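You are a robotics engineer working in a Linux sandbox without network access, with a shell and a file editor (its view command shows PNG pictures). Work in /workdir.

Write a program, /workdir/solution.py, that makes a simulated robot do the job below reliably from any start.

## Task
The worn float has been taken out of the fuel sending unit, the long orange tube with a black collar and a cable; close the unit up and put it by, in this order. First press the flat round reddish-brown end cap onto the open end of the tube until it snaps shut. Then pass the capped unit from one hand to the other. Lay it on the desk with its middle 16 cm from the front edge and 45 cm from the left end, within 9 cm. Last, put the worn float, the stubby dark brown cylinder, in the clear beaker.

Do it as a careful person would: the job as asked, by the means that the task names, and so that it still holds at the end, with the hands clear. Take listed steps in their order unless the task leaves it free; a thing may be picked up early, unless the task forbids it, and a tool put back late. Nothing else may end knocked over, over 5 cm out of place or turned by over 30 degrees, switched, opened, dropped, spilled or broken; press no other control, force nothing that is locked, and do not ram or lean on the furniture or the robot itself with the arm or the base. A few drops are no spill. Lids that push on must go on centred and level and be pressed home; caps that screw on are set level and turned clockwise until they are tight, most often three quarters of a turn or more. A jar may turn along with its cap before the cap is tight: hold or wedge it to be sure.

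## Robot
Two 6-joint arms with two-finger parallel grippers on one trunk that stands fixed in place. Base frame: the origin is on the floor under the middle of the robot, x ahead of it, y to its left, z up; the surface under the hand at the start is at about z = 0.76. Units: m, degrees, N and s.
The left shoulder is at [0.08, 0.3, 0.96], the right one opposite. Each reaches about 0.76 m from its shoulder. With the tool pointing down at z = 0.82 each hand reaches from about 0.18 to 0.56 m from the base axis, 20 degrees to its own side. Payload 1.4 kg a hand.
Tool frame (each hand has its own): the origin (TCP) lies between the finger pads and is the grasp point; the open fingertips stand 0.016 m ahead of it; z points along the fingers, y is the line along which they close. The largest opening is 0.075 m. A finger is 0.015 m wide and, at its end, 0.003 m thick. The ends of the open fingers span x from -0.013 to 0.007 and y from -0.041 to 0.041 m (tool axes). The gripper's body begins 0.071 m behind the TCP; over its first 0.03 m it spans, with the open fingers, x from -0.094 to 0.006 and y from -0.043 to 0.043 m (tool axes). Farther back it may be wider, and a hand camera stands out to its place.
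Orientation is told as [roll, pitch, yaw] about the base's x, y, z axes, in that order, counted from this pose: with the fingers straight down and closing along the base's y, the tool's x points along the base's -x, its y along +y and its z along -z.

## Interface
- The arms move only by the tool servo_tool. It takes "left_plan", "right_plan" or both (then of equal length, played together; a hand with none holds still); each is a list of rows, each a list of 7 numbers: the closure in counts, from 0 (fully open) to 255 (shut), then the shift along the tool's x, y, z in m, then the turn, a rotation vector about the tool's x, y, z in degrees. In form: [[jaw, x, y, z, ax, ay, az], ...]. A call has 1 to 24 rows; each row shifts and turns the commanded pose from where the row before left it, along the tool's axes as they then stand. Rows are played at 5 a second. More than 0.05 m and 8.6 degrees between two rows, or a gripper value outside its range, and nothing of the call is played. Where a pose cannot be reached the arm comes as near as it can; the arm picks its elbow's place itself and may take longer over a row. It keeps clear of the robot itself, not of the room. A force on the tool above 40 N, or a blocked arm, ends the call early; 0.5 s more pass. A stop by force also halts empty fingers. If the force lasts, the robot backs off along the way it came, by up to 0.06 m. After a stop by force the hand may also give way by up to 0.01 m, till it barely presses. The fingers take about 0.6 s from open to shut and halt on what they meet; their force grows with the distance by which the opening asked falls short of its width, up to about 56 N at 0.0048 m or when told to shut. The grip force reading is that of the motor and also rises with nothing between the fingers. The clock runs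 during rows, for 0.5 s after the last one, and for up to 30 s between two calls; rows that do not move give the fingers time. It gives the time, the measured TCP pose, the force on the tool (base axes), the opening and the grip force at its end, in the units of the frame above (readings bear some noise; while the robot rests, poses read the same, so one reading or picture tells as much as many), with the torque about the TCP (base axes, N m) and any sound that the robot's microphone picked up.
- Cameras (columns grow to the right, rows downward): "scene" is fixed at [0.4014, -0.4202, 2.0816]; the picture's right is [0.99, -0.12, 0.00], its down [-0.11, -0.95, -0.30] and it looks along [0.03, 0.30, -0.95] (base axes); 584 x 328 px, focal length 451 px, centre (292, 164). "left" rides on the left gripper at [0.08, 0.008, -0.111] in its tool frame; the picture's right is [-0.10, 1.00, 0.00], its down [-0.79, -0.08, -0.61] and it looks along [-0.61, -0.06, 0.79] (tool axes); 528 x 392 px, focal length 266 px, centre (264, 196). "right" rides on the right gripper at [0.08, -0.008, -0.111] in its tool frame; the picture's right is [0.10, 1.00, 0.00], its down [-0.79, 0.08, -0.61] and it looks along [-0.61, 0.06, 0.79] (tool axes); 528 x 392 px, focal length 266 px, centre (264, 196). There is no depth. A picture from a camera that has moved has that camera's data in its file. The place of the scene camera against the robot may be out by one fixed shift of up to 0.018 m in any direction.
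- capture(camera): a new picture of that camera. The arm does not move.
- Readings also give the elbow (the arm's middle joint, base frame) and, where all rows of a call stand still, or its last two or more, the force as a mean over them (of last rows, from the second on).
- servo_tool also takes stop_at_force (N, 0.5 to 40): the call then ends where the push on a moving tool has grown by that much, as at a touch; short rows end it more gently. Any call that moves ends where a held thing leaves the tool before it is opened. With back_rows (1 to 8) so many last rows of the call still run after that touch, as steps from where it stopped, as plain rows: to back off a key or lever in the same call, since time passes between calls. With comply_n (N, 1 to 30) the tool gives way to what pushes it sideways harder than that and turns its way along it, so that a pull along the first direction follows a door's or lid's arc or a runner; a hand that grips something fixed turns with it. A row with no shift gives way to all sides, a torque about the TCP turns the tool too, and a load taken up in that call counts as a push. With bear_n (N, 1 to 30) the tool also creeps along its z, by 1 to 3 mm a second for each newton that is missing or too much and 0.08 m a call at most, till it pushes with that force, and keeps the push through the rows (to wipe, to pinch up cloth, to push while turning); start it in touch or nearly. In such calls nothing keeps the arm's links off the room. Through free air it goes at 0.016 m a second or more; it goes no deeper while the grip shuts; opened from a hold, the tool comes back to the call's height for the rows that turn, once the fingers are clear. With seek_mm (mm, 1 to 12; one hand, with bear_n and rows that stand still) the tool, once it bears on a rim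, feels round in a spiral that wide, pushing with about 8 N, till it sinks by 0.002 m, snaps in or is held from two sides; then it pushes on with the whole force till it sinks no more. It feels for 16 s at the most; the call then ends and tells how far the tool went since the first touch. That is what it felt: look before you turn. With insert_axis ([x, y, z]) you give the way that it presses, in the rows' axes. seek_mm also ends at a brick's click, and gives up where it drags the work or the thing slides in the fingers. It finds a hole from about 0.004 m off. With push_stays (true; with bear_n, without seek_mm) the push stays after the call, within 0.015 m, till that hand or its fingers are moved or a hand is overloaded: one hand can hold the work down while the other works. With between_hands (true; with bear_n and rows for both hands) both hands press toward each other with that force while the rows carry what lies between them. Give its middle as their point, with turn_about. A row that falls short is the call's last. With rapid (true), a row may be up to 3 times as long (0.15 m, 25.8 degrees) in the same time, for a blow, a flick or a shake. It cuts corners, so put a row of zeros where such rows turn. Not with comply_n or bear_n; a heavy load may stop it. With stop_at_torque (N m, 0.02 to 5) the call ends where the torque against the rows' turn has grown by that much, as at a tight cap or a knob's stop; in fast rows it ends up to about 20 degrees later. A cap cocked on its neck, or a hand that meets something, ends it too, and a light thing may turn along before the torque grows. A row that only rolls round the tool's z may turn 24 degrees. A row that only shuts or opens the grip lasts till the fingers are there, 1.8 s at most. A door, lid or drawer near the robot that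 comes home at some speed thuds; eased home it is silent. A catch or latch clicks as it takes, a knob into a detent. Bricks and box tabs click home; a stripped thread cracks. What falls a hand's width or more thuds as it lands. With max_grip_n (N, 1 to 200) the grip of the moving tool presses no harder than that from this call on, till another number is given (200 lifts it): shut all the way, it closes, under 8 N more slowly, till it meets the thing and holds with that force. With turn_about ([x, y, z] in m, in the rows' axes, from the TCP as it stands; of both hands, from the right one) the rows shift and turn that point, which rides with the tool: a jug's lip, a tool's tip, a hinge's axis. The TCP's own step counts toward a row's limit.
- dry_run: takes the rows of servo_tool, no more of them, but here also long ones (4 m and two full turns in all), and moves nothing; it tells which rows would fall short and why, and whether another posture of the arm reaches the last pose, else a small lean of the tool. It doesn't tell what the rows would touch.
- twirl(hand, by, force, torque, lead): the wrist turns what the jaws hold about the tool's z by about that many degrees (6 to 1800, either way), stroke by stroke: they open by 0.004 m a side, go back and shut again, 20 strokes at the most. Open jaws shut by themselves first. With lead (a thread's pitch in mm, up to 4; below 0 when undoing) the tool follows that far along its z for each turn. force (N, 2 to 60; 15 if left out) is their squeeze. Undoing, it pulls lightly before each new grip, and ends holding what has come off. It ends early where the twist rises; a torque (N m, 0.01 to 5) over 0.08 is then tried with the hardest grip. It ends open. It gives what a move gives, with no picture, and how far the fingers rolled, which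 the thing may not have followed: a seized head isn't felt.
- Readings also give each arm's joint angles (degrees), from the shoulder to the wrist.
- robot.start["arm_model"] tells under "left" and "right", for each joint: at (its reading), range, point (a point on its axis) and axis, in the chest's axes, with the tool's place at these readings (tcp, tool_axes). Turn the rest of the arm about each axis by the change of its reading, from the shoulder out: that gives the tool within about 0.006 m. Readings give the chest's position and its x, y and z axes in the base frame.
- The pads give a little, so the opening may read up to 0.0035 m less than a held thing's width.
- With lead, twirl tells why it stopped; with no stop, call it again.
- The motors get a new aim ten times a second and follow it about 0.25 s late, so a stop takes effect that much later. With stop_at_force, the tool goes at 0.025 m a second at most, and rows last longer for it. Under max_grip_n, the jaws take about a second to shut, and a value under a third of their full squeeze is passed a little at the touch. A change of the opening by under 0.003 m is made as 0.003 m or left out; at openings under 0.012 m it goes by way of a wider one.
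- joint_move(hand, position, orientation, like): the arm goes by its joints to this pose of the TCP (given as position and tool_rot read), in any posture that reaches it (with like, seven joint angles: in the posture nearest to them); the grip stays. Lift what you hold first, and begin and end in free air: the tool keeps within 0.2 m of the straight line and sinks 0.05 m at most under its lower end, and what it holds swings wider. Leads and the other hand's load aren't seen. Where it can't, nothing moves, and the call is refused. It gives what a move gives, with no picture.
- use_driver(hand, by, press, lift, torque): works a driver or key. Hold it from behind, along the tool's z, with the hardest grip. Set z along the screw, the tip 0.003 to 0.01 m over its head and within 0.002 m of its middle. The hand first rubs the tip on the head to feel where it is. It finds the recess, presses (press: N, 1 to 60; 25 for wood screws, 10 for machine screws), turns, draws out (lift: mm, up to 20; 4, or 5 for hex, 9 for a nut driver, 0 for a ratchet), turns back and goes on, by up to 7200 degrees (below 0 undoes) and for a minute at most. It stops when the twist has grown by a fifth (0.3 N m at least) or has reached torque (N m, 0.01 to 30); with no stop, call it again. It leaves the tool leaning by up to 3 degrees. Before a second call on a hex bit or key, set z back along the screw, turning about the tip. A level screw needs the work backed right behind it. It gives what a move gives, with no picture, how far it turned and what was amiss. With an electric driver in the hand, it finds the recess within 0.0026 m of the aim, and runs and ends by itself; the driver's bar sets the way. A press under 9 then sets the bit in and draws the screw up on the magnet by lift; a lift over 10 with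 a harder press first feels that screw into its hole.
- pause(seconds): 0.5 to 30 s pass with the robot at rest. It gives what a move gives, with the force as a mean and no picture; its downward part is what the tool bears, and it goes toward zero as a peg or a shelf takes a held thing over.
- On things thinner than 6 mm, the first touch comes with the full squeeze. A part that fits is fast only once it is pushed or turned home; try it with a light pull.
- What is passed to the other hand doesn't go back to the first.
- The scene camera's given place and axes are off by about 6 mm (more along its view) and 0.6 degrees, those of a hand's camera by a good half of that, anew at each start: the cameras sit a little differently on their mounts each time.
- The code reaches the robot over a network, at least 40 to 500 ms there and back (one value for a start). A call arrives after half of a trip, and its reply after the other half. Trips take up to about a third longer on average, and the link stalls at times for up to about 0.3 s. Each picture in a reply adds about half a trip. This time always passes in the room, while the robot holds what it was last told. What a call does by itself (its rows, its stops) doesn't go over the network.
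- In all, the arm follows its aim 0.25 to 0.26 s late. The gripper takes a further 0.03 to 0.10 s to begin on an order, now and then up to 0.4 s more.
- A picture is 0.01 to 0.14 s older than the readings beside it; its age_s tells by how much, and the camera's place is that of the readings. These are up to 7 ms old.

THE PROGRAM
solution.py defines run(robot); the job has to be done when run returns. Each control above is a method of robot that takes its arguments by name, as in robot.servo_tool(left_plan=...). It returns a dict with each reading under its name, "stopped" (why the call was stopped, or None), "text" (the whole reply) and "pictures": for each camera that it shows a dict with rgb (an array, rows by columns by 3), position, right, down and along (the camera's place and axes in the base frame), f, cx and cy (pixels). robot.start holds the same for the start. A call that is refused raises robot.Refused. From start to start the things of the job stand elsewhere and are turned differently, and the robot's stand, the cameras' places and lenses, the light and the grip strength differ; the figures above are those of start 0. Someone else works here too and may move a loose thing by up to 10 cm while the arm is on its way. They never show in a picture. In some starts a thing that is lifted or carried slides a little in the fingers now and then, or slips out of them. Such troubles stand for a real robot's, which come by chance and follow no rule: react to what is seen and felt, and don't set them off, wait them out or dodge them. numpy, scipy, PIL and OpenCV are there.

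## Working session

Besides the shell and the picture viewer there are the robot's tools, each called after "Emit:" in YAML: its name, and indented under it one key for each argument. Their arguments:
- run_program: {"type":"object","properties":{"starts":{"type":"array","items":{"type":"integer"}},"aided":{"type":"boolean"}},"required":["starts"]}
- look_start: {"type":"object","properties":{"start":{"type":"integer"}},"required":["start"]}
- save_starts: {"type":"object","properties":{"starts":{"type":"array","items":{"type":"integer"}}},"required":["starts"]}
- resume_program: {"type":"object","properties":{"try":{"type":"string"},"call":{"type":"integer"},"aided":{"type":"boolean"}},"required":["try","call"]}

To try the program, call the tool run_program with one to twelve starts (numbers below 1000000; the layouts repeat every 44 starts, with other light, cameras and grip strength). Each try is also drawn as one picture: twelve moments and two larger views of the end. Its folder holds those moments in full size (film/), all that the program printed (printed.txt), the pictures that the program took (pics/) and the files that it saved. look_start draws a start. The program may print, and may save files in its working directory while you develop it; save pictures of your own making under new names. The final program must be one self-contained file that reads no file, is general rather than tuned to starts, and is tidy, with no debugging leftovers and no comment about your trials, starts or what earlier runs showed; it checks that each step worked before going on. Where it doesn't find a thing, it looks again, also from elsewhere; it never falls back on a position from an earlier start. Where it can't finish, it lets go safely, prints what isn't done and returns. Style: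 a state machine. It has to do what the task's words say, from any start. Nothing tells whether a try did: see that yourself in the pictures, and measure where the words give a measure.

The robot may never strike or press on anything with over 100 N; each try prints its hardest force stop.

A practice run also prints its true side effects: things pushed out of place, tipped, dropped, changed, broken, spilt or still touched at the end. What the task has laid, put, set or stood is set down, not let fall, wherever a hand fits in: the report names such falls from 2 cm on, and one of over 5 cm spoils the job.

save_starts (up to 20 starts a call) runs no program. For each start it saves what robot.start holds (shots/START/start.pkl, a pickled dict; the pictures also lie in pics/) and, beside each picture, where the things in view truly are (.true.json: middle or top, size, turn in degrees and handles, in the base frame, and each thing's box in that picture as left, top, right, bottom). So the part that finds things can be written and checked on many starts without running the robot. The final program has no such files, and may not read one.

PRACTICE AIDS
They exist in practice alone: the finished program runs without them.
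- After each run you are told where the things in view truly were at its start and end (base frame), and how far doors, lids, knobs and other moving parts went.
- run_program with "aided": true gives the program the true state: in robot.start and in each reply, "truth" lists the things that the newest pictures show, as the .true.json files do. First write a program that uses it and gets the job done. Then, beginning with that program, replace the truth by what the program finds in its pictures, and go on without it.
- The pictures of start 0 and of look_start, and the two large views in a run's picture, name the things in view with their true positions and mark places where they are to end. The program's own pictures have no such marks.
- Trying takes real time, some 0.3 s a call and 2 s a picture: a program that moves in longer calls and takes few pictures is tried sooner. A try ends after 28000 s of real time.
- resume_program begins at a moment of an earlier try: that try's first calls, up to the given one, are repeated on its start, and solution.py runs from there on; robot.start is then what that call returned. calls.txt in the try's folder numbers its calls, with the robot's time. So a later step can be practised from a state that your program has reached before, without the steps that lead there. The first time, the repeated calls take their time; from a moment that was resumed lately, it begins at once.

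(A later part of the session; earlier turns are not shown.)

View /workdir/start0/pics/000_scene.png

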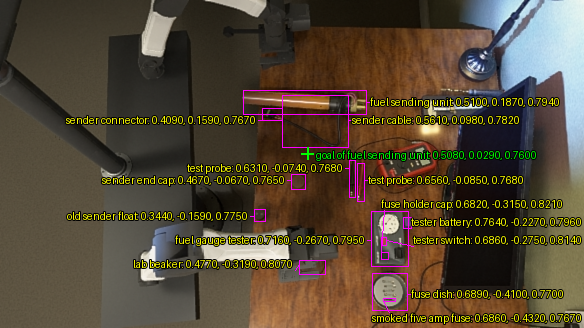

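```bash
cd /workdir && ls runs/023_start0 runs/023_start0/film; cat runs/023_start0/notes.txt | cut -c1-260; cat runs/025_start21/notes.txt | cut -c1-300; cat runs/025_start21/printed.txt | tail -5
```

```text
runs/023_start0:
calls.txt
film
film.png
fits.pkl
log.pkl
notes.txt
pics
printed.txt
solution.py

runs/023_start0/film:
00_0s.png
01_16s.png
02_30s.png
03_48s.png
04_61s.png
05_78s.png
06_91s.png
07_115s.png
08_123s.png
09_145s.png
10_162s.png
11_184s.png
[0] STATE survey
[2] goal [0.502 0.031 0.76 ] 0.5439 <[591.2 164.5 799.5] [-0.974 0.221 -0.056] 0.83> [('cap', array([ 0.4601, -0.0691, 0.7698])), ('float', array([ 0.3381, -0.1571, 0.79 ])), ('beaker', array([ 0.4681, -0.3191, 0.854 ]))]
[2] STATE take_cap
[5] close cap 0.14 <[464.4 -69.9 764.1] [-0.022 -0.001 -1. ] 0.90> [ 4.3 -0.7 -5.7]
[8] close cap 0.06 <[467.7 -70.2 766. ] [-0.028 -0.02 -0.999] 0.89> [ 3.4 -0.3 1.8]
[10] close cap 0.018 <[469. -69.3 765.9] [-0.034 -0.008 -0.999] 0.88> [ 1.3 0.8 -0.1]
[13] touch [-0.3 -0.6 -4.1]
[18] cap in hand 0.0441 <[ 1.3 -1.5 8.5] [ 0.37 -0.01 0.929] 1.00> <[0.7 0.5 8.3] [0.408 0.004 0.913] 0.92>
[19] STATE take_unit
[22] unit (12, 15) 0.15 <[592. 170.1 790.3] [-0.985 0.174 -0.01 ] 0.92> [ 0.7 5.6 -9.2]
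[25] unit (12, 15) 0.07 <[594.3 171. 792. ] [-0.986 0.167 -0.024] 0.86> [2.4 0.9 1.7]
[27] unit (12, 15) 0.03 <[594.9 170.3 791.9] [-0.985 0.169 -0.023] 0.89> [ 0.525 -0.675 -0.142]
[34] unit in left <[-59.4 -0.6 4.3] [ 0.978 -0.001 -0.208] 0.51> 2.7998
[34] STATE brace_unit
[34] brace reach True
[37] unit in left <[-53. -1.7 9.8] [ 0.989 -0. -0.15 ] 0.69> 36.0361
[37] mouth by left [0.382 0.072 0.983] [ 0.403 0.701 -0.588]
[37] STATE press_cap
[39] settled 0.07 [-0.2 0.1 -1.9]
[40] cap <[-0.1 -0. 8.8] [0.406 0. 0.914] 0.91>
[40] mouth <[374.3 80.3 969.8] [ 0.436 0.713 -0.549] 0.87> moved [4.3 7.6 4.8] off [ 3.5 8.2 73.7] [ 0.2 -1. ]
[43] settled 0.03 [1.5 0.5 1.1]
[44] cap <[-0.1 1. 9.2] [ 0.402 -0. 0.916] 0.86>
[44] mouth <[374.7 79. 970.6] [ 0.441 0.699 -0.563] 0.93> moved [-0.2 -1. -1.2] off [ 1.9 -0.9 28.1] [ 1.6 -0.6]
[46] settled 0.014 [0.12 0.225 0.264]
[46] trimmed [0.12 0.225 0.264]
[47] mouth <[375.2 79. 970.7] [ 0.441 0.698 -0.565] 0.93> moved [-0.2 -0.5 0.2] off [ 0.2 -0.4 14.1] [0.2 0.1]
[49] settled 0.004 [ 0.164 0.017 -0.968]
[54] trimmed [ 0.264 0.017 -0.768]
[55] mouth <[377.1 79.2 967.6] [ 0.438 0.711 -0.551] 0.80> moved [ 1.9 -1.4 2.8] off [ 1.4 -1.3 6.2] [-1.1 0.3]
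[56] push 3 [0.467 0.224 0.854] [0.365 0.062 0.98 ]
[57] push 6 [0.467 0.223 0.855] [0.365 0.062 0.979]
[58] push 9 [0.467 0.223 0.856] [0.365 0.062 0.979]
[59] push 12 [0.466 0.222 0.856] [0.365 0.063 0.978]
[60] push 15 [0.466 0.222 0.856] [0.365 0.063 0.978]
[61] TEXT ['heard: snap']
[61] push 18 [0.465 0.221 0.857] [0.364 0.063 0.978] heard: snap
[66] STATE hand_over
[68] unit in left <[-48.7 -2.5 3.2] [ 0.995 0.004 -0.104] 0.56> 34.6723
[70] unit in left <[-51.9 -0.4 -1.9] [ 0.996 0.003 -0.094] 0.45> 2.0023
[72] unit by right 0.09 <[527.8 95.3 942.1] [-0.985 -0.17 0.029] 0.77> [11.6 8.9 -4.7]
[74] unit by right 0.045 <[530. 94.8 942.9] [-0.993 -0.116 0.024] 0.67> [ 2.2 -0.5 0.8]
[84] STATE lay_unit
[85] unit in right <[-89.8 1.8 30.5] [ 0.899 -0.018 -0.438] 0.91> 4.6245
[87] unit in right <[-89.9 2.5 31.8] [ 0.874 -0.048 -0.483] 0.76> 5.168
[90] lower [-0.007 -0.005 0.005] [-2.0, -2.1, 4.7]
[91] lower [-0.006 -0.004 0.005] [-4.9, -4.6, 8.3]
[92] lower [-0.004 -0.003 0.005] [-8.1, -7.1, 11.9]
[93] lower [-0.001 -0.001 0.004] [-8.1, -8.6, 13.0]
[97] laid <[576. 16.3 798.7] [-0.998 0.015 -0.065] 0.79> [-0.009 -0.013 0.033]
[97] STATE take_float
[100] close float 0.14 <[ 342.8 -161.6 779.8] [ 0.014 0.021 -1. ] 1.00> [ 4.7 -4.5 -10.2]
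[102] close float 0.06 <[ 345.7 -160.6 781.3] [ 0.009 0.02 -1. ] 0.97> [2.8 1.1 1.4]
[104] close float 0.018 <[ 347.4 -159.4 782.2] [-0. 0.017 -1. ] 0.81> [1.7 1.1 0.9]
[109] float in hand 0.031 <[-5.7 -0.5 7. ] [0.355 0. 0.935] 1.00> <[-7.9 0.4 8. ] [0.34 0.036 0.94 ] 0.75>
[109] STATE put_float
[111] close beaker 0.11 <[ 473.5 -320.9 850.3] [-0.015 -0.005 -1. ] 0.75> [ 5.5 -1.8 -3.7]
[113] close beaker 0.05 <[ 476. -320.9 850.4] [-0.009 -0.004 -1. ] 0.76> [2.5 0.1 0.1]
[1] TEXT ["left hand out of reach, approached as far as the arm can: row 1 (row 1: the arm would meet the robot's body; short by 0.03 m and 2.0 degrees)", "right hand out of reach, approached as far as the arm can: row 1 (row 1: the arm would meet the robot's body; short by 0.027 m and 2.0 degrees)"
[4] TEXT ["left hand out of reach, approached as far as the arm can: row 1 (row 1: the arm would meet the robot's body; short by 0.029 m and 2.0 degrees)", "right hand out of reach, approached as far as the arm can: row 1 (row 1: the arm would meet the robot's body; short by 0.027 m and 2.0 degrees)
[7] TEXT ["left hand out of reach, approached as far as the arm can: row 1 (row 1: the arm would meet the robot's body; short by 0.031 m and 2.0 degrees)", "right hand out of reach, approached as far as the arm can: row 1 (row 1: the arm would meet the robot's body; short by 0.028 m and 2.0 degrees)
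[9] a pose was out of reach
[9] park left [-0.145 -0.064 -0.157] [ 0.06 -0.114 0.058] 7.8
[9] park right [0.54 0.151 0.073] [-0.1 0.098 -0.02 ] 7.8
[11] TEXT ["right hand out of reach, approached as far as the arm can: row 1 (row 1: the arm would meet the robot's body; short by 0.027 m and 6.0 degrees)"]
[13] TEXT ["right hand out of reach, approached as far as the arm can: row 1 (row 1: the arm would meet the robot's body; short by 0.027 m and 6.0 degrees)"]
[15] TEXT ["right hand out of reach, approached as far as the arm can: row 1 (row 1: the arm would meet the robot's body; short by 0.027 m and 6.0 degrees)"]
    self.rig.move({self: goals}, pace, rest)
    ~~~~~~~~~~~~~^^^^^^^^^^^^^^^^^^^^^^^^^^^
  File "solution.py", line 332, in move
    raise Setback("a pose was out of reach")
<run_path>.Setback: a pose was out of reach
```

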